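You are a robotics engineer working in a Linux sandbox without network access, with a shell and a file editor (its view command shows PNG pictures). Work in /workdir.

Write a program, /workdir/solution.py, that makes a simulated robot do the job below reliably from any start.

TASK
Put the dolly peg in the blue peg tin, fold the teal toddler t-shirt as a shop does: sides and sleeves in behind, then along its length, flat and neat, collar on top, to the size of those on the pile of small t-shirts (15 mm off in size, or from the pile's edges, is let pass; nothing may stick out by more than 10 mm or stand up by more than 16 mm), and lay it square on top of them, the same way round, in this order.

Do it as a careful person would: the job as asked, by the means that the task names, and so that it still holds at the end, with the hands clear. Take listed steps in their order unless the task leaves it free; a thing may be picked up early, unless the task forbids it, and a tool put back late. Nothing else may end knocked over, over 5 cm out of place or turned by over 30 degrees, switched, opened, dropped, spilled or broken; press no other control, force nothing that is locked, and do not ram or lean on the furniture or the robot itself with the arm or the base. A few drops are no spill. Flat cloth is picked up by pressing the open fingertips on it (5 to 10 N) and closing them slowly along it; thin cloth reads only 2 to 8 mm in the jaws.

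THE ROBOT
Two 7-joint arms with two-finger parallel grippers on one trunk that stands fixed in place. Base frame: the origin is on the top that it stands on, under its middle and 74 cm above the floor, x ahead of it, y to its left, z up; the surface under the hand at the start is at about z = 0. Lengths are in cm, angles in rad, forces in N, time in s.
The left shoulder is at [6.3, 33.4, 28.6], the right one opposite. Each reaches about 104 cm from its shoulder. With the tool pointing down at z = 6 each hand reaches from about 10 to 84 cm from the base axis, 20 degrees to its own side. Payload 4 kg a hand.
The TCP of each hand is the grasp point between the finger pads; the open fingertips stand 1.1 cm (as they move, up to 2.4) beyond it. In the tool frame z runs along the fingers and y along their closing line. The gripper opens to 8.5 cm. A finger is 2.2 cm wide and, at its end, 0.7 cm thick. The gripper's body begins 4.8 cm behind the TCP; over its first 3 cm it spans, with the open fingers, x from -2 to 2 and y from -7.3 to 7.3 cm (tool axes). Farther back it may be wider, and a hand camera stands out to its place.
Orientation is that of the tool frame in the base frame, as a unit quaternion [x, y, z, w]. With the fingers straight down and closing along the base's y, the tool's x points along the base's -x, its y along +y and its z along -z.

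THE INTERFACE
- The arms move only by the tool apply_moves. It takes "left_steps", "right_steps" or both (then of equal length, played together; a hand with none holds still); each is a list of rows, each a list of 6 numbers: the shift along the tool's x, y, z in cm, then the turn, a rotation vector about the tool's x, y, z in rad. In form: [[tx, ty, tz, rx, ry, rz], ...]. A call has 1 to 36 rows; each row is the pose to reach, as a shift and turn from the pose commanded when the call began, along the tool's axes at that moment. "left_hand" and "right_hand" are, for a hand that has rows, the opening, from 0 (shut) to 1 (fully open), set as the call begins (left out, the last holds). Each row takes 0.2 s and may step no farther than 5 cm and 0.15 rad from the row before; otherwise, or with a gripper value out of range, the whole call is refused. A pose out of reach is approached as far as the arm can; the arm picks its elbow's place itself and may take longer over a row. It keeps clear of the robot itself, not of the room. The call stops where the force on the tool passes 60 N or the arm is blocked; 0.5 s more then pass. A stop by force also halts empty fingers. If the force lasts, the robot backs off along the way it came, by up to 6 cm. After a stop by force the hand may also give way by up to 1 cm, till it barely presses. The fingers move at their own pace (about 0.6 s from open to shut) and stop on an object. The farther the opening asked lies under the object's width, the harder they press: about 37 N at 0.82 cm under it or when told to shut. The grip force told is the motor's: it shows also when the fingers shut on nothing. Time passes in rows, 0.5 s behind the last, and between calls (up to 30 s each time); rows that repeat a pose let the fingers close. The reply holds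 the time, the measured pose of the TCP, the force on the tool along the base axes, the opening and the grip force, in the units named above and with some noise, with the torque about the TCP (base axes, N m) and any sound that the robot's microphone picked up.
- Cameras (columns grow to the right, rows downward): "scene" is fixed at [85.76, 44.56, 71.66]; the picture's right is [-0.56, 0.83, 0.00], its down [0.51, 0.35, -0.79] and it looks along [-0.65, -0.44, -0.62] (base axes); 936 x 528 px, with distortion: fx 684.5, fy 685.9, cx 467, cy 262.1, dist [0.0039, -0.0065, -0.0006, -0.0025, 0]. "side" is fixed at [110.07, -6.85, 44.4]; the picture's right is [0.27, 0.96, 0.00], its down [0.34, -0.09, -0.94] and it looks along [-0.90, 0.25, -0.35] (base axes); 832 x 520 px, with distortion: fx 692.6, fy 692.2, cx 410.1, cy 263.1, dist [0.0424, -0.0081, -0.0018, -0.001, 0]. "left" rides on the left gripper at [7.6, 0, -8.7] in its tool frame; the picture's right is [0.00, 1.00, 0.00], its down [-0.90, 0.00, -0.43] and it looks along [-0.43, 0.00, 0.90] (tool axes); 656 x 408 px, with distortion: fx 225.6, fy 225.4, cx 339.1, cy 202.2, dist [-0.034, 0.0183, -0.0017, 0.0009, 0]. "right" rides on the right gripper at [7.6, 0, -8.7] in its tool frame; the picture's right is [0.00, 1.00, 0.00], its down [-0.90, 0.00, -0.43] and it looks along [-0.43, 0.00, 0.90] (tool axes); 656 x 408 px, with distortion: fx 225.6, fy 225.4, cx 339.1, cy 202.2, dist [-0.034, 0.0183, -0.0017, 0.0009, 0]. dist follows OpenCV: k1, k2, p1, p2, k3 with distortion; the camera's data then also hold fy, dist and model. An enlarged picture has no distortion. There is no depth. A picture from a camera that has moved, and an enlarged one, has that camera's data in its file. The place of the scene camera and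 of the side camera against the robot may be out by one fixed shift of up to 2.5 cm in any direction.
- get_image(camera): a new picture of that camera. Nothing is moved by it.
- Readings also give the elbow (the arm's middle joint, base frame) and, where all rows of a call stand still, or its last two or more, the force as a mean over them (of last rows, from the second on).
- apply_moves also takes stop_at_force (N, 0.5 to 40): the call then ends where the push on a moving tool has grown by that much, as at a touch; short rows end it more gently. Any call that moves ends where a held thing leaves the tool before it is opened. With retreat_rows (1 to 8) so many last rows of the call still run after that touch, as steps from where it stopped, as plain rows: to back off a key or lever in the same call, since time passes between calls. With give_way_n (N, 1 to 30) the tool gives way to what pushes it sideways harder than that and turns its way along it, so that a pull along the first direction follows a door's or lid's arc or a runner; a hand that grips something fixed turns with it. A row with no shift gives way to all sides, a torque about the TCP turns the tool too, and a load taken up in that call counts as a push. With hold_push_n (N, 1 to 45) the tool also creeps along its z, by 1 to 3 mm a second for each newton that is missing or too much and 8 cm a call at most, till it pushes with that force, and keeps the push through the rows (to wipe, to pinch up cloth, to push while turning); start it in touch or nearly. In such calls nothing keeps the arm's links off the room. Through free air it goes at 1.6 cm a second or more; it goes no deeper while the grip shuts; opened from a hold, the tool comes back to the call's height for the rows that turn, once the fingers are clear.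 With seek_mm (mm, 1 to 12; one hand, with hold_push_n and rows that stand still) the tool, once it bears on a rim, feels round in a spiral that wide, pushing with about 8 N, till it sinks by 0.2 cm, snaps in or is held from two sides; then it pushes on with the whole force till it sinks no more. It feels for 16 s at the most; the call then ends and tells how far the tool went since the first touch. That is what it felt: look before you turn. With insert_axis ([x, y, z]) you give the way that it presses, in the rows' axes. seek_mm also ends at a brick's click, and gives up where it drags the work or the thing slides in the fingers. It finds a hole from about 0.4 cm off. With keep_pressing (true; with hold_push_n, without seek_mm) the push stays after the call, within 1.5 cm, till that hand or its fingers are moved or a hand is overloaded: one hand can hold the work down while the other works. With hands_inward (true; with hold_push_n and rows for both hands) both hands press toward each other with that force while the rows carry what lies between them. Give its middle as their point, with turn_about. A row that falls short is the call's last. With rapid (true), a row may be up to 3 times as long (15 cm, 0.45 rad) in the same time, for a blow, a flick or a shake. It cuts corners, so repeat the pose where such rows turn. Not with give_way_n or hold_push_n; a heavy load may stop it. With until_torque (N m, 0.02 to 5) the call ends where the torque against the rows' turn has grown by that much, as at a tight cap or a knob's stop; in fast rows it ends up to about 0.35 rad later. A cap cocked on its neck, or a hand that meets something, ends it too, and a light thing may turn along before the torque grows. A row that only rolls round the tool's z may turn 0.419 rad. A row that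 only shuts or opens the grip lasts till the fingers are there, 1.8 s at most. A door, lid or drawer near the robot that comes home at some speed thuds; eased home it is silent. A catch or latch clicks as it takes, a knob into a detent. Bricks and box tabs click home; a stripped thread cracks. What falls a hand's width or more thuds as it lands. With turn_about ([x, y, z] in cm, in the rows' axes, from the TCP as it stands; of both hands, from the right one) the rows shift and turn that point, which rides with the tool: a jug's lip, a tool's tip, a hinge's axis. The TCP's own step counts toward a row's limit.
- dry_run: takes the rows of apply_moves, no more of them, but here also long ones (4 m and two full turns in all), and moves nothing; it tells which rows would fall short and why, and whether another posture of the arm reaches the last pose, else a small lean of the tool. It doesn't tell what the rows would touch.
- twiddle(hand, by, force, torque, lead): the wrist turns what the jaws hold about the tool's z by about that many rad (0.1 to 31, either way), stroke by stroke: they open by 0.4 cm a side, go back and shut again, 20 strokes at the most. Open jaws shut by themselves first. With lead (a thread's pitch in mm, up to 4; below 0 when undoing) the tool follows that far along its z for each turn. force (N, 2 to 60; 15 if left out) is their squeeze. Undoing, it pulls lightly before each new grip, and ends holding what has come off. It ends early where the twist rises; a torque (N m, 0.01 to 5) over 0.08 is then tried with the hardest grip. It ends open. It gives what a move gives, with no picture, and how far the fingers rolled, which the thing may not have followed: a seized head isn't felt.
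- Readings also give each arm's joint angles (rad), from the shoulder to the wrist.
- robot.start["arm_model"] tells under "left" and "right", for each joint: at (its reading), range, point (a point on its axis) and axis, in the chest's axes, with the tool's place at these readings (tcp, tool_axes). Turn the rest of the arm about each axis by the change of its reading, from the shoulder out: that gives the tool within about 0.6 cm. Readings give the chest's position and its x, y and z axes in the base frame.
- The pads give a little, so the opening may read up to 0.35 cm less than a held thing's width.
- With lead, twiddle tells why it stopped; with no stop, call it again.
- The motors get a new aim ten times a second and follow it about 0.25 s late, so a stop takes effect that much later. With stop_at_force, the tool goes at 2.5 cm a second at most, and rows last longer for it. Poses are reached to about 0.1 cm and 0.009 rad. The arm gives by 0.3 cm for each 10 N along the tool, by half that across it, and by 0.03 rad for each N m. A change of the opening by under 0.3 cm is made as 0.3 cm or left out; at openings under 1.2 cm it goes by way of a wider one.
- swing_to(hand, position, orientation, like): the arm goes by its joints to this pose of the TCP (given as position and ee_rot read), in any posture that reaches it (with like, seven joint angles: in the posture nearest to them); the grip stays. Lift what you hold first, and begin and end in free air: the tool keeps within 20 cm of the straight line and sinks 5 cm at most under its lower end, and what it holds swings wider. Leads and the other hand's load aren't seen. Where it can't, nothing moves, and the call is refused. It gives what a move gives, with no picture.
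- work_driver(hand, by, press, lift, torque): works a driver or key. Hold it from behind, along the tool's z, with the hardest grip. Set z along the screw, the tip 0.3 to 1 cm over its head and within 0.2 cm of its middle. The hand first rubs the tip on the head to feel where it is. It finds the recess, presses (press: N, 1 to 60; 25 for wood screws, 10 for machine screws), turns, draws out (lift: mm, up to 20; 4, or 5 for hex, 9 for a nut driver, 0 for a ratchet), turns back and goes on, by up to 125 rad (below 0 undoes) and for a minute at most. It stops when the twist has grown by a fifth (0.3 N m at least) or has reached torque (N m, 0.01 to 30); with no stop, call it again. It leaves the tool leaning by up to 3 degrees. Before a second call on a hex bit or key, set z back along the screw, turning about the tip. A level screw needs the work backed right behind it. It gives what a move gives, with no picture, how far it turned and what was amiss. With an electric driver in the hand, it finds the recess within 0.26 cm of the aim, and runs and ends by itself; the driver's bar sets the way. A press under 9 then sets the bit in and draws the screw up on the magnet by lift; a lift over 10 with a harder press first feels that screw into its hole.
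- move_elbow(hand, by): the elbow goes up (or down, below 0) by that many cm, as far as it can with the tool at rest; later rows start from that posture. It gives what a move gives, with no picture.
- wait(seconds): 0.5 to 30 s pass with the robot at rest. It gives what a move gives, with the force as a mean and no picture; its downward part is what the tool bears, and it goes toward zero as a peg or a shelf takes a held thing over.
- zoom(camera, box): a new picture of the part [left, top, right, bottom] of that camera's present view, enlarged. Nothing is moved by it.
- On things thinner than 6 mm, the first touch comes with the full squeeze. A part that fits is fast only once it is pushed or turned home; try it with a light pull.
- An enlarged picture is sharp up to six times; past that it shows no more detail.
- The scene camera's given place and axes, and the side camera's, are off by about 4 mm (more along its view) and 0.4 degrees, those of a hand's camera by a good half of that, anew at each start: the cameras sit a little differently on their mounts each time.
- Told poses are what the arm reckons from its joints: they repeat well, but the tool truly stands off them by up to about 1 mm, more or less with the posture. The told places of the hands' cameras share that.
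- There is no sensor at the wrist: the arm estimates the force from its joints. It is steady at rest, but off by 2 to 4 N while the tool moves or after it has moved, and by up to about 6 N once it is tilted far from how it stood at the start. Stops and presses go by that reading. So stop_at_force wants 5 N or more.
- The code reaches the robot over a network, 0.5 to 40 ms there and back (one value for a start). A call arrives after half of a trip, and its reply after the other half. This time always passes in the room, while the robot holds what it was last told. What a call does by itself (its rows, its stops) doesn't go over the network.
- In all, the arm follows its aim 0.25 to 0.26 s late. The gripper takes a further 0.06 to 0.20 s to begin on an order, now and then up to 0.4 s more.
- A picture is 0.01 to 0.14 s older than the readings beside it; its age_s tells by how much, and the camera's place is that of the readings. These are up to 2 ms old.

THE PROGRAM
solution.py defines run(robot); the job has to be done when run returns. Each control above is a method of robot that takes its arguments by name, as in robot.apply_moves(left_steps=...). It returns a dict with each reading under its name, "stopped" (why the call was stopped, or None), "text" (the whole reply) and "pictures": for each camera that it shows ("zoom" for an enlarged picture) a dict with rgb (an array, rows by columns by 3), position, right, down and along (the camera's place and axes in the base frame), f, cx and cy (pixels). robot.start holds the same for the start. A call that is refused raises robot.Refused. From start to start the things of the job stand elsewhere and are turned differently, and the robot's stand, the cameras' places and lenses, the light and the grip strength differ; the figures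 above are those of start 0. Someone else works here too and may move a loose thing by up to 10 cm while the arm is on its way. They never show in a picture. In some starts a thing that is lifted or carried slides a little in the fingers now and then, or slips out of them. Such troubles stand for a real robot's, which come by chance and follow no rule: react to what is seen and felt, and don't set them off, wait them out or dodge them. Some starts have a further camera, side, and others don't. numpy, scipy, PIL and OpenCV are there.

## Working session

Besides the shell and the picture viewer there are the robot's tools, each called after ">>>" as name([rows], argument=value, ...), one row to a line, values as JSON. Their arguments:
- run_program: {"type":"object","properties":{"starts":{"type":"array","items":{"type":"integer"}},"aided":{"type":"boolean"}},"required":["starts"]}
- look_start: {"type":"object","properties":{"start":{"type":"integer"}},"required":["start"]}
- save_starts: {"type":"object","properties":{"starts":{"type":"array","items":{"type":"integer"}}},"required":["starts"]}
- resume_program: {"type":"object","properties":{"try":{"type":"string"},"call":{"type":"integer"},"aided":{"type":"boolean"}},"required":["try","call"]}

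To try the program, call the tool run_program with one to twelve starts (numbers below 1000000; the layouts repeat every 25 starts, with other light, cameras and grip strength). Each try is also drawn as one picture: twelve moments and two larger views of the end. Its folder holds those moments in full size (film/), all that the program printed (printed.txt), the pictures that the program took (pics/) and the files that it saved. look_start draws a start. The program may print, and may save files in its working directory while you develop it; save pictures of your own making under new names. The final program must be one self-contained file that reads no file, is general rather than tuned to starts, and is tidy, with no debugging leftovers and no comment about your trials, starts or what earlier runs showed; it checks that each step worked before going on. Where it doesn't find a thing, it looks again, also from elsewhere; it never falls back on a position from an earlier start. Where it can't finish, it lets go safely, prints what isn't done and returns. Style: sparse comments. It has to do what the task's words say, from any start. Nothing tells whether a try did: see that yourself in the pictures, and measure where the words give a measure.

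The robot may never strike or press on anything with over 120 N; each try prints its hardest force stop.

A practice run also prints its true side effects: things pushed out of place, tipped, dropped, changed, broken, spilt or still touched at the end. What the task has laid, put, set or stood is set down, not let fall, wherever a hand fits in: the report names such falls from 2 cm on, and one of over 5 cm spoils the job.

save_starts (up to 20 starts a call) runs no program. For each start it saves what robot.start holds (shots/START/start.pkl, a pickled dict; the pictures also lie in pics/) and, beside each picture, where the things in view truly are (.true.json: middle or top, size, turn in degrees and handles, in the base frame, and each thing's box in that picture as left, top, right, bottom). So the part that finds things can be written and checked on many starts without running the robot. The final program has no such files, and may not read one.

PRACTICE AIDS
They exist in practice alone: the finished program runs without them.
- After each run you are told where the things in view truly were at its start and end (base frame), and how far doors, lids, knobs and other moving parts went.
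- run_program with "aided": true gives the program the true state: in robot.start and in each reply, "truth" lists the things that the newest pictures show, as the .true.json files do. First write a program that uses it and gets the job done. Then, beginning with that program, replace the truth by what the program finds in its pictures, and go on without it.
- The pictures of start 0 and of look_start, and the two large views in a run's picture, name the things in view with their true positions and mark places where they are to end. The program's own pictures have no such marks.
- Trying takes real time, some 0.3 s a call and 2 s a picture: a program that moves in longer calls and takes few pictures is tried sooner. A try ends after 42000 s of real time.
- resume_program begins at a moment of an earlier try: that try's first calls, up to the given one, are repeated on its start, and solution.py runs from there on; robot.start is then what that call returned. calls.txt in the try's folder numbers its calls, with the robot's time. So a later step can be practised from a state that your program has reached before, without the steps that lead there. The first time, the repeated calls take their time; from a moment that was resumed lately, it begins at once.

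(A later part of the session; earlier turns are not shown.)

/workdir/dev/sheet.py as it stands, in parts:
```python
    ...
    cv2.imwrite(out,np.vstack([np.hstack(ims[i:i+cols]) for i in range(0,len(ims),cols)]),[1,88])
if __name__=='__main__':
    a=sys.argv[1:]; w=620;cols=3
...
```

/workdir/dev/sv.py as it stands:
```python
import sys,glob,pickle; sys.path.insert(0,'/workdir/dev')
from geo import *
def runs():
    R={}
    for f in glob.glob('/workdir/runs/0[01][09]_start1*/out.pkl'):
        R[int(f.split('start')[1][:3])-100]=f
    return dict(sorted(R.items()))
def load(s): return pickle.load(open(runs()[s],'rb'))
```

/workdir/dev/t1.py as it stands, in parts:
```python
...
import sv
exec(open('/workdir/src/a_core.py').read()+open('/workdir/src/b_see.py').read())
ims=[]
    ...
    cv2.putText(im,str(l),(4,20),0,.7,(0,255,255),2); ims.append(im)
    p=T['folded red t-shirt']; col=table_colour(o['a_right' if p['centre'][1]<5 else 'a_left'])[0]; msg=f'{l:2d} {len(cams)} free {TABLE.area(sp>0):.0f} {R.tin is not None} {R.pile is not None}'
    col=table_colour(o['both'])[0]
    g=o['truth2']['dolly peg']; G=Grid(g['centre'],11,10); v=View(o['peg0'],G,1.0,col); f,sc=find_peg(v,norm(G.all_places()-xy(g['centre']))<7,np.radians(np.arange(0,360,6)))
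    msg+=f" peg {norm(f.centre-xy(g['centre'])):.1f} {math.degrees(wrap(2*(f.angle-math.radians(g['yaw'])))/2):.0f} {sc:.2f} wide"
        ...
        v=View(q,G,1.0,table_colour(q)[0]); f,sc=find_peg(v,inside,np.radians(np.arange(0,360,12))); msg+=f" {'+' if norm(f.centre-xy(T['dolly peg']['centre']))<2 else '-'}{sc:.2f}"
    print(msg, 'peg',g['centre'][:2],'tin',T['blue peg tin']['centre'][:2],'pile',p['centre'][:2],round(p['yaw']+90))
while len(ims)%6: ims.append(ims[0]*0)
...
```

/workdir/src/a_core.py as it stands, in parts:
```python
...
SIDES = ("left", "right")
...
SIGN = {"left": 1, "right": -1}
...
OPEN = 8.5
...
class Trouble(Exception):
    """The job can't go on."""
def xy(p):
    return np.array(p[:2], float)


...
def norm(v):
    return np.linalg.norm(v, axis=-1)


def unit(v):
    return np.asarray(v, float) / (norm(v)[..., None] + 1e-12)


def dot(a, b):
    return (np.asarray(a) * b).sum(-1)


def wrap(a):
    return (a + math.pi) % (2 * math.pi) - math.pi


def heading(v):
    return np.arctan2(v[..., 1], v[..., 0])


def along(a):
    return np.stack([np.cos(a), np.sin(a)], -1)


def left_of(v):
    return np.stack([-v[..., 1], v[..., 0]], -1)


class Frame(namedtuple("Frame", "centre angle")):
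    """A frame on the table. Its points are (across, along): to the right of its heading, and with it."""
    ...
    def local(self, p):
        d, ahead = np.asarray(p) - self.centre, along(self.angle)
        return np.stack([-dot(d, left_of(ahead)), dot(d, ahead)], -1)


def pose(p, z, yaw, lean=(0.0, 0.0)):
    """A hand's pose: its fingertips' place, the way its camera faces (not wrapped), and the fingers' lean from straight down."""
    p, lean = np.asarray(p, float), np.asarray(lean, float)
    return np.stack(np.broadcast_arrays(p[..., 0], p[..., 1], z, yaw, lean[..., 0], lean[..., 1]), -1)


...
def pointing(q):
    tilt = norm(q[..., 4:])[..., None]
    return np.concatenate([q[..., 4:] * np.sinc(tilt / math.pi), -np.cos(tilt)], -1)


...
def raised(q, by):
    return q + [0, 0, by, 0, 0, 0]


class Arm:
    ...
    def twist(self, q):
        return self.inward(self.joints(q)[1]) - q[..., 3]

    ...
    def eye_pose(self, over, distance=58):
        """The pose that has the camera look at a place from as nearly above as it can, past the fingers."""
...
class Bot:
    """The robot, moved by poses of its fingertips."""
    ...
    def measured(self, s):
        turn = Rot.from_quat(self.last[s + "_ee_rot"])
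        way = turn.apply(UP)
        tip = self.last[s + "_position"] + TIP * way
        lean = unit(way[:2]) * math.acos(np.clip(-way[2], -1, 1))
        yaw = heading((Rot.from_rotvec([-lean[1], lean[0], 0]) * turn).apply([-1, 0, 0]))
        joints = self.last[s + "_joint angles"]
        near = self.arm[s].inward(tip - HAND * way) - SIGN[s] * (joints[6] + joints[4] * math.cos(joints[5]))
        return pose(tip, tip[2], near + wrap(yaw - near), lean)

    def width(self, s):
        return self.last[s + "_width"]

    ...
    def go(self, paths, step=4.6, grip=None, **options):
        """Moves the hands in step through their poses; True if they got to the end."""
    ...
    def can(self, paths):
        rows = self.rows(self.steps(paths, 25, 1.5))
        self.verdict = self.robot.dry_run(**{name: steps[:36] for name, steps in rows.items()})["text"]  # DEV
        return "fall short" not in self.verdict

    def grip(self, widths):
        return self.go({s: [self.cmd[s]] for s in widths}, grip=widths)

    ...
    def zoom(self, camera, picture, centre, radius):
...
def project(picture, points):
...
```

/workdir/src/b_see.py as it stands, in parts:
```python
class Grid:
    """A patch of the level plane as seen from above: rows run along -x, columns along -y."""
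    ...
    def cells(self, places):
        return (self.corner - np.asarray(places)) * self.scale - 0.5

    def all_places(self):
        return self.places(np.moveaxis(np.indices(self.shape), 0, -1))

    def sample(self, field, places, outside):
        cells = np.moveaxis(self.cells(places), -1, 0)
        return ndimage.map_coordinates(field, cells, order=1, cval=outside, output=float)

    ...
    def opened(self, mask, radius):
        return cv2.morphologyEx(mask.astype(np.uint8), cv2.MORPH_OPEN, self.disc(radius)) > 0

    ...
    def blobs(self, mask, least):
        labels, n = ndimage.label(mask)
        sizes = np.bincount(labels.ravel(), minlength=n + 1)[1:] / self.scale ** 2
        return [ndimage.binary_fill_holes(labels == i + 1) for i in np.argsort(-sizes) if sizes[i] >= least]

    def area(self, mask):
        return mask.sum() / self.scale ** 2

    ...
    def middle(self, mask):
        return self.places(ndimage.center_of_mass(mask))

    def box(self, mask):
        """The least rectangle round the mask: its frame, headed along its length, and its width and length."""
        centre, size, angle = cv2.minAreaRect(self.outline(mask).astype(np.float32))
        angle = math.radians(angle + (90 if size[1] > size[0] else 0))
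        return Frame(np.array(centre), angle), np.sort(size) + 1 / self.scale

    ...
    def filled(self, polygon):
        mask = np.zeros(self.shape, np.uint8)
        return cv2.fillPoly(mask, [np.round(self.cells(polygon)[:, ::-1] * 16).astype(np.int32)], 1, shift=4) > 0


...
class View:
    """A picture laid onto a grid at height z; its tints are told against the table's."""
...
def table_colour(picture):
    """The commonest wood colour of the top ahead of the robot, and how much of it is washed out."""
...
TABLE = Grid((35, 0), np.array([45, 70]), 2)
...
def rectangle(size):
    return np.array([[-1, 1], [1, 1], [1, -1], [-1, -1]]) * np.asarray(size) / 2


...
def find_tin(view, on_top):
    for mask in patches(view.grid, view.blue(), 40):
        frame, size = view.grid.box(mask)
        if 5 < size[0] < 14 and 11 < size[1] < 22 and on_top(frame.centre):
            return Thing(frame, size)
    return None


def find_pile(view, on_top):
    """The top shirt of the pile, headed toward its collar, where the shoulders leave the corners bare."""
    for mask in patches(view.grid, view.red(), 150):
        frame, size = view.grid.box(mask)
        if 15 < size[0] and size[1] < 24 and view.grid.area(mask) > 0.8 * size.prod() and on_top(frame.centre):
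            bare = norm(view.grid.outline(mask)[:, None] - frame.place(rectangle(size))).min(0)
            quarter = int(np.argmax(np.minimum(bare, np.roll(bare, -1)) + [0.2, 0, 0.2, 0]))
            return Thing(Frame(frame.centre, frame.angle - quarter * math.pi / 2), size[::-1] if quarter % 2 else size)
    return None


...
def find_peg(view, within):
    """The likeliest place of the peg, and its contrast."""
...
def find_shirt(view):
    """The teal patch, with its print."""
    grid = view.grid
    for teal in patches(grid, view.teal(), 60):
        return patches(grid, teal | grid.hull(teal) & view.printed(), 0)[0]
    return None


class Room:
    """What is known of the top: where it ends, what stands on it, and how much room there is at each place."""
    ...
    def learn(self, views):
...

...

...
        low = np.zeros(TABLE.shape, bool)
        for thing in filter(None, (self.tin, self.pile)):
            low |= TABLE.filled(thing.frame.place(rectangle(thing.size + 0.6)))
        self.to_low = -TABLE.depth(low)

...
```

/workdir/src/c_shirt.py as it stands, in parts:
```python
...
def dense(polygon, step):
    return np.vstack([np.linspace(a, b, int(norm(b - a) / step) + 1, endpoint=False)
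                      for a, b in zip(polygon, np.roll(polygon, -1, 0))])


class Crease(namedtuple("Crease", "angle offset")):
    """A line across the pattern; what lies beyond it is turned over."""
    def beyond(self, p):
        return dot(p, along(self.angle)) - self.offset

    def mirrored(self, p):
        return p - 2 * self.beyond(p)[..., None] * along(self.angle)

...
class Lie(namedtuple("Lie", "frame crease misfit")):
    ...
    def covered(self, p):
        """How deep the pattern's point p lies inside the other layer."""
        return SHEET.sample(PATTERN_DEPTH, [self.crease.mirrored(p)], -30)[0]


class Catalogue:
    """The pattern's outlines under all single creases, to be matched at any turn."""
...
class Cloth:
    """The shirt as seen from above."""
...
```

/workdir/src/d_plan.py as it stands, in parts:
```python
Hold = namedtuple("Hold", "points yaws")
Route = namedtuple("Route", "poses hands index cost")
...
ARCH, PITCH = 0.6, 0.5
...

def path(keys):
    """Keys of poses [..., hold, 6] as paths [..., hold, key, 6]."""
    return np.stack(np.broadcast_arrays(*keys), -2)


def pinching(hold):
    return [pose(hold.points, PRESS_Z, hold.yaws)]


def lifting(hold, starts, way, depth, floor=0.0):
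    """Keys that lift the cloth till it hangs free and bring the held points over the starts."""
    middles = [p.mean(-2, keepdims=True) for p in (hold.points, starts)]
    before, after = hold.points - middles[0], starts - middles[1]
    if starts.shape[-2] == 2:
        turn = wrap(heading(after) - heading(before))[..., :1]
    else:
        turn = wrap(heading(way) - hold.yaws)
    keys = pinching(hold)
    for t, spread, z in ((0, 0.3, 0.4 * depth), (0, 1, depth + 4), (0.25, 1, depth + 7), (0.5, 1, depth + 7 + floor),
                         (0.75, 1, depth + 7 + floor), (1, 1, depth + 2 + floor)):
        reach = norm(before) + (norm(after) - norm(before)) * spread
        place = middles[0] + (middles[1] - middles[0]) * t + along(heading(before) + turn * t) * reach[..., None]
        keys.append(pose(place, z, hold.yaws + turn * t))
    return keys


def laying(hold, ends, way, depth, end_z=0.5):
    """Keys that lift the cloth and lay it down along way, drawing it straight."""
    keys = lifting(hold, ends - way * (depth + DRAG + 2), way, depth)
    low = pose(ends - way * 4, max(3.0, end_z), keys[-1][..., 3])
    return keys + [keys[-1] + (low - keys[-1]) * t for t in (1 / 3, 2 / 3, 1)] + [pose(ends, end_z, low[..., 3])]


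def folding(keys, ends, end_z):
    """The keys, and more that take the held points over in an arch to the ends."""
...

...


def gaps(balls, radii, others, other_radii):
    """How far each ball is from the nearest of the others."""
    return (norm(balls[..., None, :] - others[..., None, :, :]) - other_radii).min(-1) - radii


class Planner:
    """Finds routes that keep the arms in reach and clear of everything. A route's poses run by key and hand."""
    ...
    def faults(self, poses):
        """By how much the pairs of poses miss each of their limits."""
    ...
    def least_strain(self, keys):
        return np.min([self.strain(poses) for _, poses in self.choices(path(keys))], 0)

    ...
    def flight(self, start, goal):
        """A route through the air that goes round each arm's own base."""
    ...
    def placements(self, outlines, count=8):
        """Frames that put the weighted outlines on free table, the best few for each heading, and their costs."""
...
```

```bash
cd /workdir; python3 - <<'EOF'
s=open('src/d_plan.py').read()
s=s.replace("PRESS_Z, DRAG = 0.05, 6.0\nARCH, PITCH = 0.6, 0.5","PRESS_Z, DRAG = 0.05, 5.0\nARCH, PITCH = 0.6, 0.5\nSTACK_DRAG, STACK_PITCH, STACK_Z = 2.5, 0.6, 1.5")
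s=s.replace("(1, 1, depth + 3 + floor)","(1, 1, depth + 2 + floor)").replace("ends - way * (depth + DRAG), way, depth)","ends - way * (depth + DRAG + 2), way, depth)")
s=s.replace('''def gaps(balls''','''def stacking(hold, ends, way, depth, floor):
    """Keys that lift a packet by one end and lay it down along way on a floor, the fingers trailing with it."""
    keys = lifting(hold, ends - way * (depth + STACK_DRAG), way, depth, floor)
    lean = pose((0, 0), 0, 0, -way * STACK_PITCH)
    keys = [q + lean * min(1, i / 5) for i, q in enumerate(keys)]
    end = pose(ends, floor + STACK_Z, keys[-1][..., 3]) + lean
    bulge = pose(way * 2, 2, 0)
    return keys + [keys[-1] + (end - keys[-1]) * t + bulge * math.sin(t * math.pi) for t in (0.25, 0.5, 0.75, 1)]


def gaps(balls''')
open('src/d_plan.py','w').write(s)
s=open('src/b_see.py').read()
a=s.index('    def follow(self'); b=s.index('        low = np.zeros(TABLE.shape')
s=s[:a]+'''    def follow(self, view, least=3.0):
        """Keeps track of the tin and the pile, if they are seen to have moved by at least that much."""
        def newer(old, new):
            return new if new and (not old or norm(new.frame.centre - old.frame.centre) >= least) else old

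        self.tin, self.pile = newer(self.tin, find_tin(view, self.on_top)), newer(self.pile, find_pile(view, self.on_top))
'''+s[b:]
s=s.replace("if 13 < size[0] and size[1] < 26","if 15 < size[0] and size[1] < 24")
open('src/b_see.py','w').write(s)
EOF
cat > src/e_work.py <<'EOF'


Shot = namedtuple("Shot", "camera picture")
STATIONS = np.array([(38.0, 26.0), (38.0, -26.0), (46.0, 0.0)])
JAWS = 3.0


def by_side(poses, hands=(0, 1)):
    return {SIDES[i]: poses[:, i] for i in hands}


class Worker:
    """Looks about, and takes the hands where they are wanted."""

    def __init__(self, robot):
        self.bot = Bot(robot)
        self.room = Room([np.zeros(2)] + [arm.base for arm in self.bot.arm.values()])
        self.planner = Planner(self.bot.arm, self.room)
        self.colours, self.eyes = {}, SIDES

    def view(self, shot, grid, z):
        return View(shot.picture, grid, z, self.colours[shot.camera])

    def closeup(self, shot, centre, radius, z):
        picture = self.bot.zoom(shot.camera, shot.picture, centre, radius)
        return self.view(Shot(shot.camera, picture), Grid(centre, radius + 1, 8), z)

    def survey(self):
        """Finds which hand cameras see well, and maps the top with them."""
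        self.swing([self.bot.arm[s].eye_pose(over) for s, over in zip(SIDES, STATIONS)])
        shots, washed = [Shot(s, self.bot.picture(s)) for s in SIDES], {}
        for s, picture in shots:
            self.colours[s], washed[s] = table_colour(picture)
        self.eyes = [s for s in SIDES if washed[s] <= max(0.3, min(washed.values()))]
        shots = [shot if shot.camera in self.eyes else self.look(over) for shot, over in zip(shots, STATIONS)]
        shots.append(self.look(STATIONS[2]))
        self.room.learn([self.view(shot, TABLE, 1.5) for shot in shots[::-1]])
        return shots[::-1]

    def look(self, over, distance=58):
        poses = {s: self.bot.arm[s].eye_pose(over, distance) for s in self.eyes}
        for s in sorted(poses, key=lambda s: abs(norm(over - self.bot.arm[s].base) - 44)):
            goal = self.planner.parked.copy()
            goal[SIDES.index(s)] = poses[s]
            if self.fly(goal, {s: OPEN}):
                return Shot(s, self.bot.picture(s))
        raise Trouble("no camera can be brought over the work")

    def locate(self, name, finder):
        """The tin or the pile, measured from straight above."""
        places = [thing.frame.centre for thing in [getattr(self.room, name)] if thing] + list(STATIONS)
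        for _ in range(6):
            if not places:
                break
            over = places.pop(0)
            shot = self.look(over, 48)
            rough = finder(self.view(shot, TABLE, 3.2), self.room.on_top)
            if rough and norm(rough.frame.centre - over) > 7:
                places.insert(0, rough.frame.centre)
            elif rough:
                view = self.closeup(shot, rough.frame.centre, 17, 3.2)
                if thing := finder(view, self.room.on_top):
                    self.room.follow(view, 0)
                    return thing
        raise Trouble(f"the {name} is not found")

    def swing(self, goal):
        waiting = dict(zip(SIDES, goal))
        for s in SIDES * 2:
            if s in waiting and self.bot.swing(s, waiting[s]):
                del waiting[s]
        return not waiting

    def hop(self, goal, grip):
        poses = self.planner.flight(np.array([self.bot.cmd[s] for s in SIDES]), goal)
        return poses is not None and self.bot.can(by_side(poses)) and self.bot.go(by_side(poses), grip=grip)

    def fly(self, goal, grip=None):
        """Takes both hands through the air, by way of their parking places if need be."""
        return self.hop(goal, grip) or self.swing(self.planner.parked) and self.hop(goal, grip)

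    def approach(self, routes, opening, height=9):
        """Brings the hands over the start of the first route that the arms can follow."""
        for route in routes:
            hover = route.poses[0].copy()
            hover[route.hands, 2] += height
            paths = by_side(route.poses, route.hands)
            if self.fly(hover, dict.fromkeys(paths, opening)) and self.bot.can(paths):
                return route
        return None

    def pinch(self, poses):
        poses = {s: raised(q, norm(q[4:])) for s, q in poses.items()}
        if self.bot.go({s: [raised(q, 2)] for s, q in poses.items()}):
            self.bot.go({s: [q] for s, q in poses.items()}, step=0.8)
            self.bot.grip(dict.fromkeys(poses, 0))
        return self.holding(poses)

    def holding(self, sides):
        return all(0.1 < self.bot.width(s) < 2 for s in sides)

    def carry(self, paths):
        """Follows the paths with the cloth. After a slip, what is still held is laid down all the same."""
        if self.bot.go(paths):
            return self.holding(paths)
        key = np.sum([norm(p[:, :3] - self.bot.cmd[s][:3]) for s, p in paths.items()], 0).argmin()
        if not self.bot.go({s: p[key:] for s, p in paths.items()}):
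            self.lower(paths)
        return False

    def lower(self, sides):
        drop = min(self.bot.cmd[s][2] for s in sides) - 6
        if drop > 0:
            self.bot.go({s: [raised(self.bot.cmd[s], -drop)] for s in sides}, stop_at_force=15)

    def let_go(self, sides, opening=JAWS):
        self.bot.grip(dict.fromkeys(sides, opening))
        back = {s: self.bot.cmd[s] - np.r_[3 * pointing(self.bot.cmd[s]), 0, 0, 0] for s in sides}
        self.bot.go({s: [q, raised(q, 8)] for s, q in back.items()})

    def handle(self, routes):
        """Takes the cloth along one of the routes. Gives that route, or None, and whether the cloth came along."""
        route = self.approach(routes, JAWS)
        if not route:
            return None, False
        paths = by_side(route.poses, route.hands)
        done = self.pinch({s: p[0] for s, p in paths.items()}) and self.carry({s: p[1:] for s, p in paths.items()})
        self.let_go(paths)
        return route, done
EOF
cat > src/f_peg.py <<'EOF'


class PegWork:
    """Puts the peg in the tin."""

    SURE, HOVER, GRASP_Z = 0.24, 13.0, 0.3

    def __init__(self, worker):
        self.worker, self.bot, self.room = worker, worker.bot, worker.room

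    def run(self, shots):
        for _ in range(5):
            self.worker.locate("tin", find_tin)
            peg = self.seek(shots)
            if peg and self.move(peg) and self.in_tin():
                return
            shots = self.worker.survey()
            if self.in_tin():
                return
        raise Trouble("the peg could not be put in the tin")

    def seek(self, shots):
        """Tries the likeliest places in the wide views from close by."""
        grid = Grid((40, 0), np.array([36, 58]), 4)
        places = grid.all_places()
        within = TABLE.sample(np.minimum(self.room.inside, self.room.to_low), places, -9) > 0.5
        views = [self.worker.view(shot, grid, 1.0) for shot in shots]
        for _ in range(4):
            guess = max((find_peg(view, within) for view in views), key=lambda found: found[1])[0].centre
            peg, contrast = find_peg(self.worker.closeup(self.worker.look(guess, 45), guess, 15, 1.0), True)
            if contrast > self.SURE:
                return peg
            within &= norm(places - guess) > 8
        return None

    def routes(self, peg):
        """From a place along the peg to the tin, with the peg along the tin's length."""
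        tin, paths, costs = self.room.tin.frame, [], []
        for offset, half in itertools.product((0.5, -1.5, 2.5), (0, math.pi)):
            start, yaw = peg.place([0, offset]), peg.angle + wrap(tin.angle + half - peg.angle)
            end = tin.centre + along(yaw) * offset
            keys = [pose(start, self.GRASP_Z, peg.angle), pose(start, self.HOVER, peg.angle),
                    pose((start + end) / 2, 18, (peg.angle + yaw) / 2), pose(end, 18, yaw), pose(end, 5, yaw)]
            paths.append([keys])
            costs.append(0.3 * abs(offset) + 0.3 * abs(yaw - peg.angle) + max(0, 4.5 - TABLE.sample(self.room.to_low, [start], 99)[0]))
        routes = self.worker.planner.routes(np.array(paths), np.array(costs), 12)
        return sorted(routes, key=lambda route: route.cost + 3 * (SIDES[route.hands[0]] not in self.worker.eyes))

    def sight(self, side, centre, z):
        return self.worker.view(Shot(side, self.bot.picture(side)), Grid(centre, 18, 8), z)

    def move(self, peg):
        for _ in range(4):
            route = self.worker.approach(self.routes(peg), 3.4, self.HOVER)
            if not route:
                return False
            (side, poses), = by_side(route.poses, route.hands).items()
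            if side not in self.worker.eyes:
                break
            before, (peg, contrast) = peg, find_peg(self.sight(side, peg.centre, 1.0), True)
            if contrast < self.SURE:
                return False
            poses[:2, :2] += peg.centre - before.centre
            if norm(peg.centre - before.centre) < 1.2 and abs(wrap(peg.angle - before.angle)) < 0.2:
                break
        if self.bot.go({side: [raised(poses[0], 5)]}):
            self.bot.go({side: [raised(poses[0], norm(poses[0, 4:]))]}, step=1.5)
            self.bot.grip({side: 0.9})
        carried = self.held(side) and self.bot.go({side: poses[1:4]}) and self.held(side)
        if carried:
            self.set_down(side, poses[4])
        else:
            self.worker.lower([side])
        self.worker.let_go([side], 2.6)
        return carried

    def held(self, side):
        return 1.0 < self.bot.width(side) < 2

    def set_down(self, side, target):
        """Follows the tin if it has been moved, and lowers the peg till it touches the floor."""
        for _ in range(3):
            old = self.room.tin.frame
            self.room.follow(self.sight(side, old.centre, 3.3), 1.5)
            new = self.room.tin.frame
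            if new is old:
                break
            target = pose(target[:2] + new.centre - old.centre, 5, target[3] + wrap(2 * (new.angle - old.angle)) / 2, target[4:])
            self.bot.go({side: [raised(target, 13)]})
        if self.bot.go({side: [target, raised(target, -2.5)]}, step=2.5):
            self.bot.go({side: [raised(target, -4.8)]}, step=0.5, stop_at_force=6)

    def in_tin(self):
        tin = self.worker.locate("tin", find_tin)
        view = self.worker.closeup(Shot(self.worker.camera, self.worker.picture), tin.frame.centre, 11, 2.0)
        inner = view.grid.filled(tin.frame.place(rectangle(tin.size - 1.5)))
        return view.grid.area(view.grid.opened(inner & (view.v < 0.25) & (view.light > 0.4), 0.15)) > 4
EOF
cat > src/g_fold.py <<'EOF'


INSET, EDGE_INSET, GRIP_X = 1.4, 1.1, 7.0
CORNERS, OUTS = np.array([HEM, CUFF]), np.array([HEM_OUT, CUFF_OUT])
KITE = np.array([(2, 1), (9, -22), (9, -36), (3, -46), (-3, -46), (-9, -36), (-9, -22), (-2, 1)])
BOTH = np.array([-1, 1])
SIDE_LOSS, END_LOSS, STACK_LOSS = 0.5, 1.0, 1.8
EDGE_YAW = math.pi / 2
SLACK = 1.3


def hold_tips(tips):
    return Hold(np.array([tip.point - INSET * tip.out for tip in tips]), np.array([heading(tip.out) for tip in tips]))


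def hold_end(points, angle, end):
    """The hold at two points on the rim of the head (1) or foot (-1) of something headed that way."""
    return Hold(points - end * EDGE_INSET * along(angle), angle + EDGE_YAW)


def side_crease(side, offset):
    return Crease(math.pi * (side < 0), offset)


class ShirtWork:
    """Spreads, folds and stacks the shirt, with a look at it before each move."""

    def __init__(self, worker, shots):
        self.worker, self.room, self.planner = worker, worker.room, worker.planner
        self.catalogue, self.chance = Catalogue(), np.random.default_rng(1)
        seen = [mask for mask in (find_shirt(worker.view(shot, TABLE, 1.0)) for shot in shots) if mask is not None]
        self.place = TABLE.middle(max(seen, key=np.sum)) if seen else STATIONS[2]
        self.pile = worker.locate("pile", find_pile)
        self.width, self.length = self.pile.size + 0.5
        self.stage, self.angle = "heap", 0.0

    def run(self):
        for _ in range(45):
            cloth = self.see()
            block = cloth.block(self.angle)
            if self.stage == "stacked" and self.is_block(block, self.length) and self.is_square(block):
                return
            if self.stage in ("packet", "stacked") and self.is_block(block, self.length):
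                self.stack(cloth, block)
            elif self.stage in ("strip", "packet") and self.is_block(block, np.ptp(PATTERN[:, 1])):
                self.fold_length(cloth, block)
            else:
                self.open_or_fold(cloth)
        raise Trouble("the t-shirt would not lie neatly folded on the pile")

    def see(self):
        places = [self.place] + list(STATIONS)
        for tries in range(7):
            if not places:
                break
            over = places.pop(0)
            shot = self.worker.look(over)
            self.room.follow(self.worker.view(shot, TABLE, 3.2))
            z = {"heap": 1.0, "packet": 1.0, "stacked": Room.LOW + 0.8}.get(self.stage, 0.5)
            mask = find_shirt(self.worker.view(shot, TABLE, z))
            if mask is None:
                continue
            centre, radius = cv2.minEnclosingCircle(TABLE.outline(mask).astype(np.float32))
            self.place = np.array(centre)
            if norm(self.place - over) + radius > 29 and tries < 4:
                places.insert(0, self.place)
                continue
            view = self.worker.closeup(shot, self.place, radius + 3, z)
            if (mask := find_shirt(view)) is not None:
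                return Cloth(view, mask)
        raise Trouble("the t-shirt is not found")

    def is_block(self, block, length):
        return max(np.abs(block.size - (self.width, length)).max(), block.ragged) < SLACK

    def is_square(self, block):
        corners = self.pile.frame.local(block.frame.place(rectangle(block.size)))
        return np.abs(corners - rectangle(self.pile.size + 0.5)).max() < SLACK

    def move(self, stage, keys, costs, frames, middle):
        """Makes one of the moves; frames and middle tell where each would leave the shirt. False if there is no way."""
        route, done = self.worker.handle(self.planner.routes(path(keys), costs))
        if done:
            self.stage = stage
            self.angle = float(np.ravel(frames.angle)[route.index])
            self.place = frames.place([middle]).reshape(-1, 2)[route.index]
        return route is not None

    def open_or_fold(self, cloth):
        lie = cloth.lie(self.catalogue)
        if lie.misfit < 1.1 and cloth.area > 620:
            if self.stage in ("side", "strip") and self.is_half_folded(cloth, lie) and self.fold_side(cloth, lie):
                return
            if self.take_side(cloth, lie) or self.take_cuffs(cloth, lie):
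                return
        tips = cloth.tips()
        if self.stage == "kite" and tips:
            ends = [max(tips, key=lambda tip: tip.merit + 0.4 * end * dot(tip.point, along(self.angle))) for end in BOTH]
            span = norm(ends[0].point - ends[1].point)
            if span > 39.5 and self.hang(ends, span - 2 * INSET + 0.5):
                return
            tips = ends[:1] + tips
        else:
            tips.sort(key=lambda tip: self.chance.normal(0, 0.25) - tip.merit)
        if not any(self.take_tip(tip) for tip in tips):
            raise Trouble("no corner of the t-shirt is in reach")

    def take_tip(self, tip):
        """Hangs the shirt from one corner and lays it out, so that its tail is the corner farthest from that."""
        frames, costs = self.planner.placements([(KITE, 1), (rectangle((6, DRAG)) - (0, 46 + DRAG / 2), 0.3)])
        costs += self.planner.least_strain(pinching(Hold(frames.place([(0, 0), (0, -42)]), frames.angle)))
        return self.move("kite", laying(hold_tips([tip]), frames.centre, along(frames.angle), 46), costs, frames, (0, -21))

    def hang(self, tips, span):
        """Hangs the shirt from two far corners and lays it out, which leaves one crease between them."""
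        half = span / 2
        outline = np.array([(half + 1, 1), (half, -6), (15, -12), (14, -28), (-14, -28), (-15, -12), (-half, -6), (-half - 1, 1)])
        frames, costs = self.planner.placements([(outline, 1), (rectangle((26, DRAG)) - (0, 28 + DRAG / 2), 0.2)], 5)
        for side in BOTH:
            later = Hold(frames.place([(side * half, 0), (side * 13, -27)]), frames.angle + [math.pi / 2, side * math.pi / 4])
            costs += self.planner.least_strain(pinching(later)) / 2
        frames, costs = Frame(*(np.r_[a, a] for a in frames)), np.r_[costs, costs]
        order = np.repeat(BOTH, len(costs) // 2)[:, None, None]
        ends = frames.place(order * np.array([(-half, 0), (half, 0)]))
        return self.move("hung", laying(hold_tips(tips), ends, along(frames.angle), 29), costs, frames, (0, -10))

    def corner(self, cloth, lie, point, out):
        place = lie.place(point)
        return cloth.tip(unit(place - lie.place(point - 2 * out)), place, 4)

    def side_tips(self, cloth, lie, side):
        return [self.corner(cloth, lie, point, out) for point, out in zip(CORNERS * (side, 1), OUTS * (side, 1))]

    def take_cuffs(self, cloth, lie):
        if self.stage == "cuffs" or max(lie.covered(CUFF * (side, 1)) for side in BOTH) > 1:
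            return False
        return self.hang([self.side_tips(cloth, lie, side)[1] for side in BOTH], 2 * (CUFF[0] - INSET) - 0.5)

    def take_side(self, cloth, lie):
        """Hangs the shirt from a hem corner and a cuff, lays it face down, and folds that side in."""
        free = [side for side in BOTH if lie.covered(HEM * (side, 1)) < -2 and lie.covered(CUFF * (side, 1)) < 1]
        pairs = [(side, self.side_tips(cloth, lie, side)) for side in free]
        for side, tips in sorted(pairs, key=lambda pair: -sum(tip.merit for tip in pair[1])):
            lead = -side if cloth.print_area > 8 else side
            crease = side_crease(lead, self.width / 2)
            body = np.minimum(PATTERN, (self.width / 2, 99))
            spare = [np.maximum(PATTERN, (self.width / 2, -99)), np.array([(-18, 3), (-23, 4), (-27, 11), (-22, 10)])]
            frames, costs = self.planner.placements([(body * (lead, 1), 1)] + [(o * (lead, 1), 0.15) for o in spare], 6)
            held = (CORNERS - INSET * OUTS) * (lead, 1)
            way = frames.way(lead * unit(left_of(held[:1] - held[1:])))
            keys = laying(hold_tips(tips), frames.place(held) - 0.8 * way, way, 42, 4.0)
            keys = folding(keys, frames.place(crease.mirrored(held) + (lead * SIDE_LOSS, 0)), 1.2)
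            if self.move("side", keys, costs + self.foresee(frames, -lead), frames, (-4 * lead, 0)):
                return True
        return False

    def foresee(self, frames, side):
        """The strain of the moves that are left once the shirt lies half folded in the frames."""
        held = (CORNERS - INSET * OUTS) * (side, 1)
        hold = Hold(frames.place(held), heading(frames.way(OUTS * (side, 1))))
        hem, collar = (frames.place([(-GRIP_X, y), (GRIP_X, y)]) for y in (HEM[1], 18))
        moves = [folding(pinching(hold), frames.place(side_crease(side, self.width / 2).mirrored(held)), 1.2)[::3],
                 folding(pinching(hold_end(hem, frames.angle, -1)), collar, 2.0)[::3],
                 self.onto_pile(hold_end(collar, frames.angle, 1), 17, self.length, True)[::2]]
        return sum(self.planner.least_strain(keys) for keys in moves)

    def is_half_folded(self, cloth, lie):
        return (lie.misfit < 0.5 and cloth.print_area < 8 and abs(math.sin(lie.crease.angle)) < 0.08
                and abs(lie.crease.offset - self.width / 2) < 1.6)

    def fold_side(self, cloth, lie):
        side = -int(np.sign(math.cos(lie.crease.angle)))
        hold = hold_tips(self.side_tips(cloth, lie, side))
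        crease = Crease(lie.crease.angle + math.pi, self.width - lie.crease.offset + SIDE_LOSS / 2)
        ends = lie.frame.place(crease.mirrored(lie.frame.local(hold.points)))
        return self.move("strip", folding(pinching(hold), ends, 1.4), 0.0, lie.frame, (0, 0))

    def fold_length(self, cloth, block):
        """Folds the hem up to the shoulders."""
        frame = block.frame
        hold = hold_end(np.array([cloth.rim(frame, side * GRIP_X, -1) for side in BOTH]), frame.angle, -1)
        crease = Crease(math.pi / 2, block.size[1] / 2 - self.length - END_LOSS / 2)
        ends = frame.place(crease.mirrored(frame.local(hold.points)))
        if not self.move("packet", folding(pinching(hold), ends, 2.0), 0.0, frame, (0, self.length / 2)):
            self.stage = "heap"

    def onto_pile(self, hold, depth, length, turn_over):
        """The keys for a packet that reaches depth beyond the hold."""
        across = GRIP_X * (-BOTH if turn_over else BOTH)
        ends = self.pile.frame.place(np.c_[across, np.full(2, depth - length / 2 - STACK_LOSS)])
        return stacking(hold, ends, along(self.pile.frame.angle), depth - STACK_LOSS, Room.LOW)

    def stack(self, cloth, block):
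        if self.stage == "packet":
            self.pile = self.worker.locate("pile", find_pile)
        frame = block.frame
        rims = np.array([cloth.rim(frame, side * GRIP_X, 1) for side in BOTH])
        level = frame.local(rims)[:, 1].min()
        hold = hold_end(frame.place(np.c_[GRIP_X * BOTH, [level, level]]), frame.angle, 1)
        keys = self.onto_pile(hold, level - EDGE_INSET + block.size[1] / 2, block.size[1], cloth.print_area < 8)
        if not self.move("stacked", keys, 0.0, self.pile.frame, (0, 0)):
            raise Trouble("there is no way to carry the folded t-shirt to the pile")
EOF
python3 - <<'EOF'
s=open('/workdir/src/e_work.py').read()
s=s.replace('''"""The tin or the pile, measured from straight above."""''','''"""The tin or the pile, measured from straight above, and the view of it."""''').replace("                    return thing\n","                    return thing, view\n")
open('/workdir/src/e_work.py','w').write(s)
s=open('/workdir/src/f_peg.py').read()
s=s.replace('''        tin = self.worker.locate("tin", find_tin)
        view = self.worker.closeup(Shot(self.worker.camera, self.worker.picture), tin.frame.centre, 11, 2.0)
''','''        tin, view = self.worker.locate("tin", find_tin)
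''')
open('/workdir/src/f_peg.py','w').write(s)
s=open('/workdir/src/g_fold.py').read()
s=s.replace('worker.locate("pile", find_pile)','worker.locate("pile", find_pile)[0]')
open('/workdir/src/g_fold.py','w').write(s)
EOF
cat > src/h_run.py <<'EOF'


def run(robot):
    worker = Worker(robot)
    undone = ["the peg is not in the tin", "the t-shirt is not neatly folded on the pile"]
    try:
        shots = worker.survey()
        PegWork(worker).run(shots)
        del undone[0]
        ShirtWork(worker, shots).run()
        print("The peg is in the tin and the t-shirt lies folded on the pile.")
    except (Trouble, robot.Refused) as trouble:
        worker.give_up()
        print(f"Not finished ({trouble}): {'; '.join(undone)}.")
EOF
cat >> src/e_work.py <<'EOF'

    def give_up(self):
        """Sets down whatever is held, and draws the hands back."""
        for s in SIDES:
            if self.bot.width(s) < 2:
                self.lower([s])
            if self.bot.cmd[s][2] < 10:
                self.let_go([s])
EOF
```

```text
(no output)
```

```bash
cd /workdir; cat > dev/rooms.py <<'EOF'
import sys,pickle; sys.path.insert(0,'/workdir/dev')
import sv
exec(open('/workdir/src/a_core.py').read()+open('/workdir/src/b_see.py').read())
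out={}
for l in sv.runs():
    o=sv.load(l); T=o['truth']; cams=[s for s in SIDES if table_colour(o['a_'+s])[1]<0.3]
    pics=[o[k+'_'+s] for k in 'ba' for s in cams]
    V=[View(p,TABLE,1.5,table_colour(p)[0]) for p in pics]; R=Room([(0,0),(6,33),(6,-33)]); R.learn(V)
    teal=max([m for m in map(find_shirt,V) if m is not None],key=np.sum)
    out[l]=dict(top=TABLE.outline(R.inside>0)[::3],others=[TABLE.outline(m) for m in TABLE.blobs(R.to_others<0,30)],heap=TABLE.outline(teal),truth=T)
    print(l,R.tin.size.round(1),R.pile.size.round(1),len(out[l]['others']))
pickle.dump(out,open('/workdir/dev/rooms.pkl','wb'))
EOF
python3 dev/rooms.py | tr '\n' ';'
cat > dev/mock.py <<'EOF'
import sys,os,pickle,time; sys.path.insert(0,'/workdir'); sys.path.insert(0,'/workdir/dev')
import numpy as np,cv2,math,glob
from scipy.spatial.transform import Rotation as Rot
exec(''.join(open(f).read() for f in sorted(glob.glob('/workdir/src/[a-y]_*.py'))))
ROOMS=pickle.load(open('/workdir/dev/rooms.pkl','rb'))
TEAL=(115,170,175)
def layers(frame,crease):
    p=dense(PATTERN,0.5); b=crease.beyond(p)[:,None]; n=along(crease.angle); on=p-b*n
    out=[]
    for m,q in ((b[:,0]<0,p),(b[:,0]>0,crease.mirrored(p))):
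        if m.any():
            k=int(np.argmax(m&~np.roll(m,1))); out.append(frame.place(np.roll(q,-k,0)[np.roll(m,-k)]))
    return out
class Mock:
    class Refused(Exception): pass
    def __init__(s,n):
        s.start=pickle.load(open(f'/workdir/shots/{n}/start.pkl','rb')); s.room=ROOMS[n]; T=s.room['truth']
        s.st=dict(s.start); s.st['text']=''; s.st['stopped']=None; s.ncall=0; s.worst=0; s.worker=None
        F=lambda t,a=0:Frame(xy(T[t]['centre']),math.radians(T[t]['yaw']+a))
        s.tin,s.pile,s.peg=F('blue peg tin'),F('folded red t-shirt',90),F('dolly peg'); s.cloth=[s.room['heap']]; s.cz=0.5; s.print=None; s.pegz=1; s.q={}
        s.pegheld=None
    def rep(s,**k): s.ncall+=1; return dict(s.st,**k)
    def setp(s,h,p,r,q7=None):
        s.st[h+'_position']=[float(v) for v in p]; s.st[h+'_ee_rot']=list(r.as_quat())
        if q7 is not None: s.st[h+'_joint angles']=[0]*6+[q7]
        b=s.worker.bot; keep=b.last; b.last=s.st; q=b.measured(h); b.last=keep
        s.st[h+'_joint angles']=[0]*6+[SIGN[h]*float(b.arm[h].twist(q))]; s.q[h]=q
    def swing_to(s,hand,position,orientation,like):
        s.setp(hand,np.array(position),Rot.from_quat(orientation),like[6]); s.st['time']+=6; return s.rep()
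    def apply_moves(s,**k):
        hs=[h for h in SIDES if h+'_steps' in k]; n=len(k[hs[0]+'_steps']); assert 1<=n<=36 and all(len(k[h+'_steps'])==n for h in hs)
        assert all(h in hs for h in SIDES if h+'_hand' in k)
        base={h:(np.array(s.st[h+'_position']),Rot.from_quat(s.st[h+'_ee_rot'])) for h in hs}
        for h in hs:
            if h+'_hand' in k:
                w=k[h+'_hand']*8.5; s.st[h+'_width']=max(.3,w)
                if abs(w-0.9)<.01: s.st[h+'_width']=1.3; s.pegheld=h; print('   peg off',(s.peg.local(s.q[h][:2])).round(2))
                elif s.pegheld==h: s.pegheld=None; s.peg=Frame(s.q[h][:2],s.q[h][3]); print('   peg in tin at',s.tin.local(s.peg.centre).round(1),round(wrap(s.peg.angle-s.tin.angle),2))
        P=[]
        for i in range(n):
            for h in hs:
                r=np.array(k[h+'_steps'][i]); prev=np.array(k[h+'_steps'][i-1]) if i else np.zeros(6)
                a=(Rot.from_rotvec(prev[3:]).inv()*Rot.from_rotvec(r[3:])).magnitude()
                assert np.linalg.norm(r[:3]-prev[:3])<=5 and a<=.15,(prev,r,a)
                s.setp(h,base[h][0]+base[h][1].apply(r[:3]),base[h][1]*Rot.from_rotvec(r[3:]))
            P.append([s.q[h] for h in SIDES])
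        f=s.worker.planner.faults(np.array(P))
        if f.max()>3 and s.st['time']>0 and not (s.worker.room.tin and min(norm(q[:2]-s.tin.centre) for q in P[-1])<4):
            i,j=np.unravel_index(f.argmax(),f.shape); print('   FAULT',round(f.max(),1),'kind',j%(f.shape[1]//2),'hand',j//(f.shape[1]//2),np.round(P[i],1).tolist())
        s.st['time']=round(s.st['time']+.2*n+.5,2); return s.rep()
    def dry_run(s,**k): return s.rep(text='every row is in reach')
    def cam(s,h):
        p,r=np.array(s.st[h+'_position']),Rot.from_quat(s.st[h+'_ee_rot'])
        return dict(position=p+r.apply([7.6,0,-8.7]),right=r.apply([0,1,0]),down=r.apply(unit([-.9,0,-.43])),along=r.apply(unit([-.43,0,.9])),f=225.6,cx=339.1,cy=202.2)
    def polys(s):
        yield s.room['top'],0,(200,158,104)
        for o in s.room['others']: yield o,1,(40,40,40)
        yield s.tin.place(rectangle((8,15))),3.2,(60,85,150)
        yield s.pile.place([(-8.6,-9.5),(8.6,-9.5),(8.6,7.5),(4.8,9.5),(-4.8,9.5),(-8.6,7.5)]),3.2,(190,90,80)
        if not s.pegheld:
            if norm(s.peg.centre-s.tin.centre)>4: yield s.peg.place(rectangle((2.4,10))),1,(160,125,83)
            yield s.peg.place(rectangle((1.4,9))),1,(235,190,125); yield s.peg.place([(-.17,-4.5),(.17,-4.5),(.17,1),(-.17,1)]),1,(90,70,46)
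        for c in s.cloth: yield c,s.cz,TEAL
        if s.print is not None: yield s.print,s.cz,(240,240,235)
    def draw(s,pic):
        im=np.zeros((408,656,3),np.uint8); im[:]=(150,75,40)
        for poly,z,col in s.polys():
            poly=dense(np.asarray(poly),2.0); uv=project(pic,np.c_[poly,np.full(len(poly),z)]); uv=uv[np.isfinite(uv).all(1)]
            if len(uv)>2: cv2.fillPoly(im,[np.clip(uv*8,-3e4,3e4).astype(np.int32)],col,cv2.LINE_AA,3)
        pic['rgb']=im; return pic
    def get_image(s,camera): return s.rep(pictures={camera:s.draw(s.cam(camera))})
    def zoom(s,camera,box):
        p=s.cam(camera); k=min(656/(box[2]-box[0]),408/(box[3]-box[1]))
        p.update(f=p['f']*k,cx=328+(p['cx']-(box[0]+box[2])/2)*k,cy=204+(p['cy']-(box[1]+box[3])/2)*k)
        return s.rep(pictures={'zoom':s.draw(p)})
def trial(n,seed=0,peg=True):
    M=Mock(n); rng=np.random.default_rng(seed); W=Worker(M); M.worker=W; ims=[]; t0=time.time()
    for h in SIDES: M.q[h]=W.bot.cmd[h]
    handle=W.handle; got={}
    def h2(routes):
        r=handle(routes); got['r']=r[0]; return r
    W.handle=h2
    class SW(ShirtWork):
        hung=0
        def move(self,stage,keys,costs,frames,middle):
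            t=time.time(); ok=super().move(stage,keys,costs,frames,middle); r=got['r']
            if not ok: print(f'  {stage}: NO ROUTE'); return ok
            f=Frame(np.reshape(frames.centre,(-1,2))[r.index],self.angle); M.print=None; M.cz=.5; w=self.width/2
            c0=np.broadcast_to(costs,np.size(frames.angle))[r.index]
            print(f'  {stage:7s} cost {c0:5.1f}+{r.cost-c0:4.1f} at {f.centre.round()} {math.degrees(f.angle):4.0f} hands {r.hands} pinch lean {norm(r.poses[0,r.hands,4:]).round(2)} max lean {norm(r.poses[:,r.hands,4:]).max(0).round(2)} end {norm(r.poses[-1,r.hands,4:]).round(2)} {time.time()-t:.1f}s')
            if stage=='kite': M.cloth=[f.place([(0,1),(8,-24),(7,-35),(0,-44),(-7,-35),(-9,-22)])]
            if stage in('hung','cuffs'):
                self.hung+=1
                if self.hung==1 and seed%2:
                    k=rng.choice([-1,1]); a,b=CUFF*(k,1),HEM*(-k,1); nrm=unit(left_of(b-a))*rng.choice([-1,1]); cr=Crease(heading(nrm),a@nrm)
                    g=Frame(0,f.angle+math.pi/2-heading(nrm)); M.cloth=layers(Frame(f.centre-g.way((a+b)/2),g.angle),cr)
                else: M.cloth=layers(Frame(f.place([0,-9.7]),f.angle),Crease(math.pi/2,9.7))
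            if stage=='side':
                M.cloth=layers(f,side_crease(-np.sign(middle[0]),w))
            if stage=='strip': M.cloth=[f.place(np.clip(PATTERN,(-w,-99),(w,99)))]
            if stage=='packet':
                g=Frame(f.place([0,38.3/2-19.8]),f.angle); M.cloth=[g.place(np.clip(PATTERN,(-w,19.8-self.length),(w,99)))]; M.cz=1
            if stage=='stacked':
                g=Frame(f.place([0,self.length/2-19.8]),f.angle); M.cloth=[g.place(np.clip(PATTERN,(-w,19.8-self.length),(w,99)))]; M.cz=5.1; M.print=g.place(rectangle((10,7))+(0,4))
            im=np.zeros(TABLE.shape+(3,),np.uint8)
            for poly,z,col in M.polys(): im[TABLE.filled(poly)]=col[::-1]
            im[self.room.to_posts<0]=255
            for h,col in zip(r.hands,[[(0,255,255),(255,0,255)][h] for h in r.hands]):
                cv2.polylines(im,[TABLE.cells(r.poses[:,h,:2])[:,::-1].astype(np.int32)],False,col,1)
            im=im[10:,40:240].copy(); cv2.putText(im,f'{n} {stage} {r.cost:.0f}',(2,14),0,.5,(255,255,255),1); ims.append(im)
            if len(ims)>9: raise Trouble('too many')
            return ok
    try:
        shots=W.survey()
        if peg: PegWork(W).run(shots)
        else: M.peg=M.tin
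        SW(W,shots).run(); res='done'
    except Trouble as e: res=f'TROUBLE {e}'
    print(n,res,'calls',M.ncall,'sim',round(M.st['time']),'cpu',round(time.time()-t0),flush=True)
    return ims
if __name__=='__main__':
    L=[int(a) for a in sys.argv[2].split(',')] if len(sys.argv)>2 and sys.argv[2]!='all' else list(ROOMS)
    for n in L:
        print('layout',n); ims=trial(n,n,'nopeg' not in sys.argv); ims=(ims+[np.zeros((170,200,3),np.uint8)]*8)[:8]
        cv2.imwrite(f'/workdir/v/m{n}.png',np.hstack(ims))
EOF
OMP_NUM_THREADS=1 python3 dev/mock.py x 2,7
```

```text
0 [ 9.2 11.8] [17.3 19.5] 1;1 [ 8.4 14.7] [16.9 19.7] 0;2 [ 8.4 17.9] [19.  17.5] 3;3 [ 8.6 16.1] [18.9 19.1] 1;4 [ 8.2 15. ] [17.3 19.3] 0;5 [ 9.2 16.1] [18.  19.3] 0;6 [ 7.9 14.3] [16.6 19.4] 0;7 [ 9.  15.6] [17.8 19.5] 0;8 [ 7.6 13.5] [19.4 17.2] 0;9 [ 8.6 18.4] [18.  19.5] 3;10 [ 9.  15.7] [17.7 19.2] 0;11 [10.6 15.6] [17.6 19.5] 2;12 [10.3 16.6] [18.3 19.3] 3;13 [ 9.5 11.8] [17.3 19.5] 2;14 [ 9.5 15.3] [17.6 19.3] 1;15 [ 8.3 14.9] [17.5 19. ] 0;16 [ 8.3 16.5] [17.5 19.2] 1;17 [ 8.8 16.4] [17.7 19.3] 0;19 [ 8.3 16.4] [17.4 19.3] 1;20 [ 8.  14.5] [17.6 19.8] 0;21 [10.5 17.3] [18.2 19.8] 4;22 [ 8. 18.] [18.5 19.5] 3;23 [ 8.3 15.3] [17.6 19.3] 0;24 [10.9 17.5] [18.  19.6] 3;layout 2
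   peg off [-0.08  0.44]
   peg in tin at [-0.   0.5] -0.0
  kite    cost   0.1+ 0.1 at [59. 11.]   15 hands (1,) pinch lean [0.04] max lean [0.2] end [0.02] 6.8s
  hung    cost   0.1+ 0.0 at [51.  3.]  345 hands (1, 0) pinch lean [0. 0.] max lean [0. 0.] end [0. 0.] 2.2s
  side    cost   1.0+ 1.5 at [45.  7.]  195 hands (0, 1) pinch lean [0.04 0.15] max lean [0.5  0.67] end [0.5  0.44] 7.5s
  strip   cost   0.0+ 0.0 at [45.  7.]  195 hands (0, 1) pinch lean [0. 0.] max lean [0.5 0.5] end [0.5 0.5] 1.8s
  packet  cost   0.0+ 0.3 at [44.  7.]  195 hands (1, 0) pinch lean [0.08 0.08] max lean [0.43 0.53] end [0.43 0.53] 2.5s
  stacked cost   0.0+ 0.0 at [ 22. -18.]   -1 hands (1, 0) pinch lean [0. 0.] max lean [0.71 0.6 ] end [0.6 0.6] 3.6s
2 done calls 127 sim 174 cpu 39
layout 7
   peg off [0.07 0.47]
   peg in tin at [-0.   0.5] 3.14
  kite    cost   0.8+ 0.8 at [47. -7.]  330 hands (1,) pinch lean [0.06] max lean [0.24] end [0.01] 3.8s
   FAULT 3.3 kind 22 hand 1 [[40.4, 13.1, 17.0, 3.3, -0.0, -0.0], [-0.0, 2.3, 17.0, 6.6, -0.4, -0.2]]
  hung    cost   5.9+ 0.8 at [15. 27.]  105 hands (1, 0) pinch lean [0. 0.] max lean [0.51 0.  ] end [0.12 0.  ] 11.4s
   FAULT 3.2 kind 22 hand 1 [[40.2, 13.0, 17.0, 3.2, -0.0, -0.0], [0.1, 2.3, 17.0, 3.5, -0.4, -0.1]]
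  hung    cost   5.0+ 0.7 at [15. 27.]  105 hands (0, 1) pinch lean [0. 0.] max lean [0.   0.47] end [0.   0.11] 5.2s
  side    cost  11.4+ 1.1 at [19. 17.]  225 hands (1, 0) pinch lean [0.01 0.  ] max lean [0.61 0.41] end [0.61 0.31] 8.8s
   FAULT 6.1 kind 3 hand 0 [[29.3, 14.2, 18.6, 3.1, -0.1, 0.3], [24.7, 25.5, 19.6, 4.6, -0.1, 0.2]]
  strip   cost   0.0+ 1.3 at [19. 17.]  225 hands (0, 1) pinch lean [0.1  0.06] max lean [0.46 0.5 ] end [0.46 0.5 ] 3.4s
  packet  cost   0.0+ 1.0 at [18. 17.]  225 hands (0, 1) pinch lean [0.16 0.01] max lean [0.39 0.33] end [0.39 0.33] 2.7s
   FAULT 5.8 kind 3 hand 0 [[13.2, -2.7, 13.8, 2.3, -0.0, 0.0], [17.1, 7.5, 12.6, 2.4, 0.2, -0.2]]
   FAULT 3.2 kind 2 hand 0 [[30.3, -18.6, 16.1, 2.2, -0.6, -0.4], [21.3, -7.4, 16.5, 2.2, -0.3, -0.3]]
  stacked cost   0.0+ 1.0 at [ 21. -17.]   36 hands (0, 1) pinch lean [0.02 0.32] max lean [0.68 0.61] end [0.68 0.42] 4.7s
   FAULT 5.7 kind 5 hand 0 [[25.6, -17.4, 28.1, 2.0, -0.3, -0.3], [33.1, -16.6, 19.1, 2.4, -0.1, -0.3]]
7 done calls 138 sim 187 cpu 55
```

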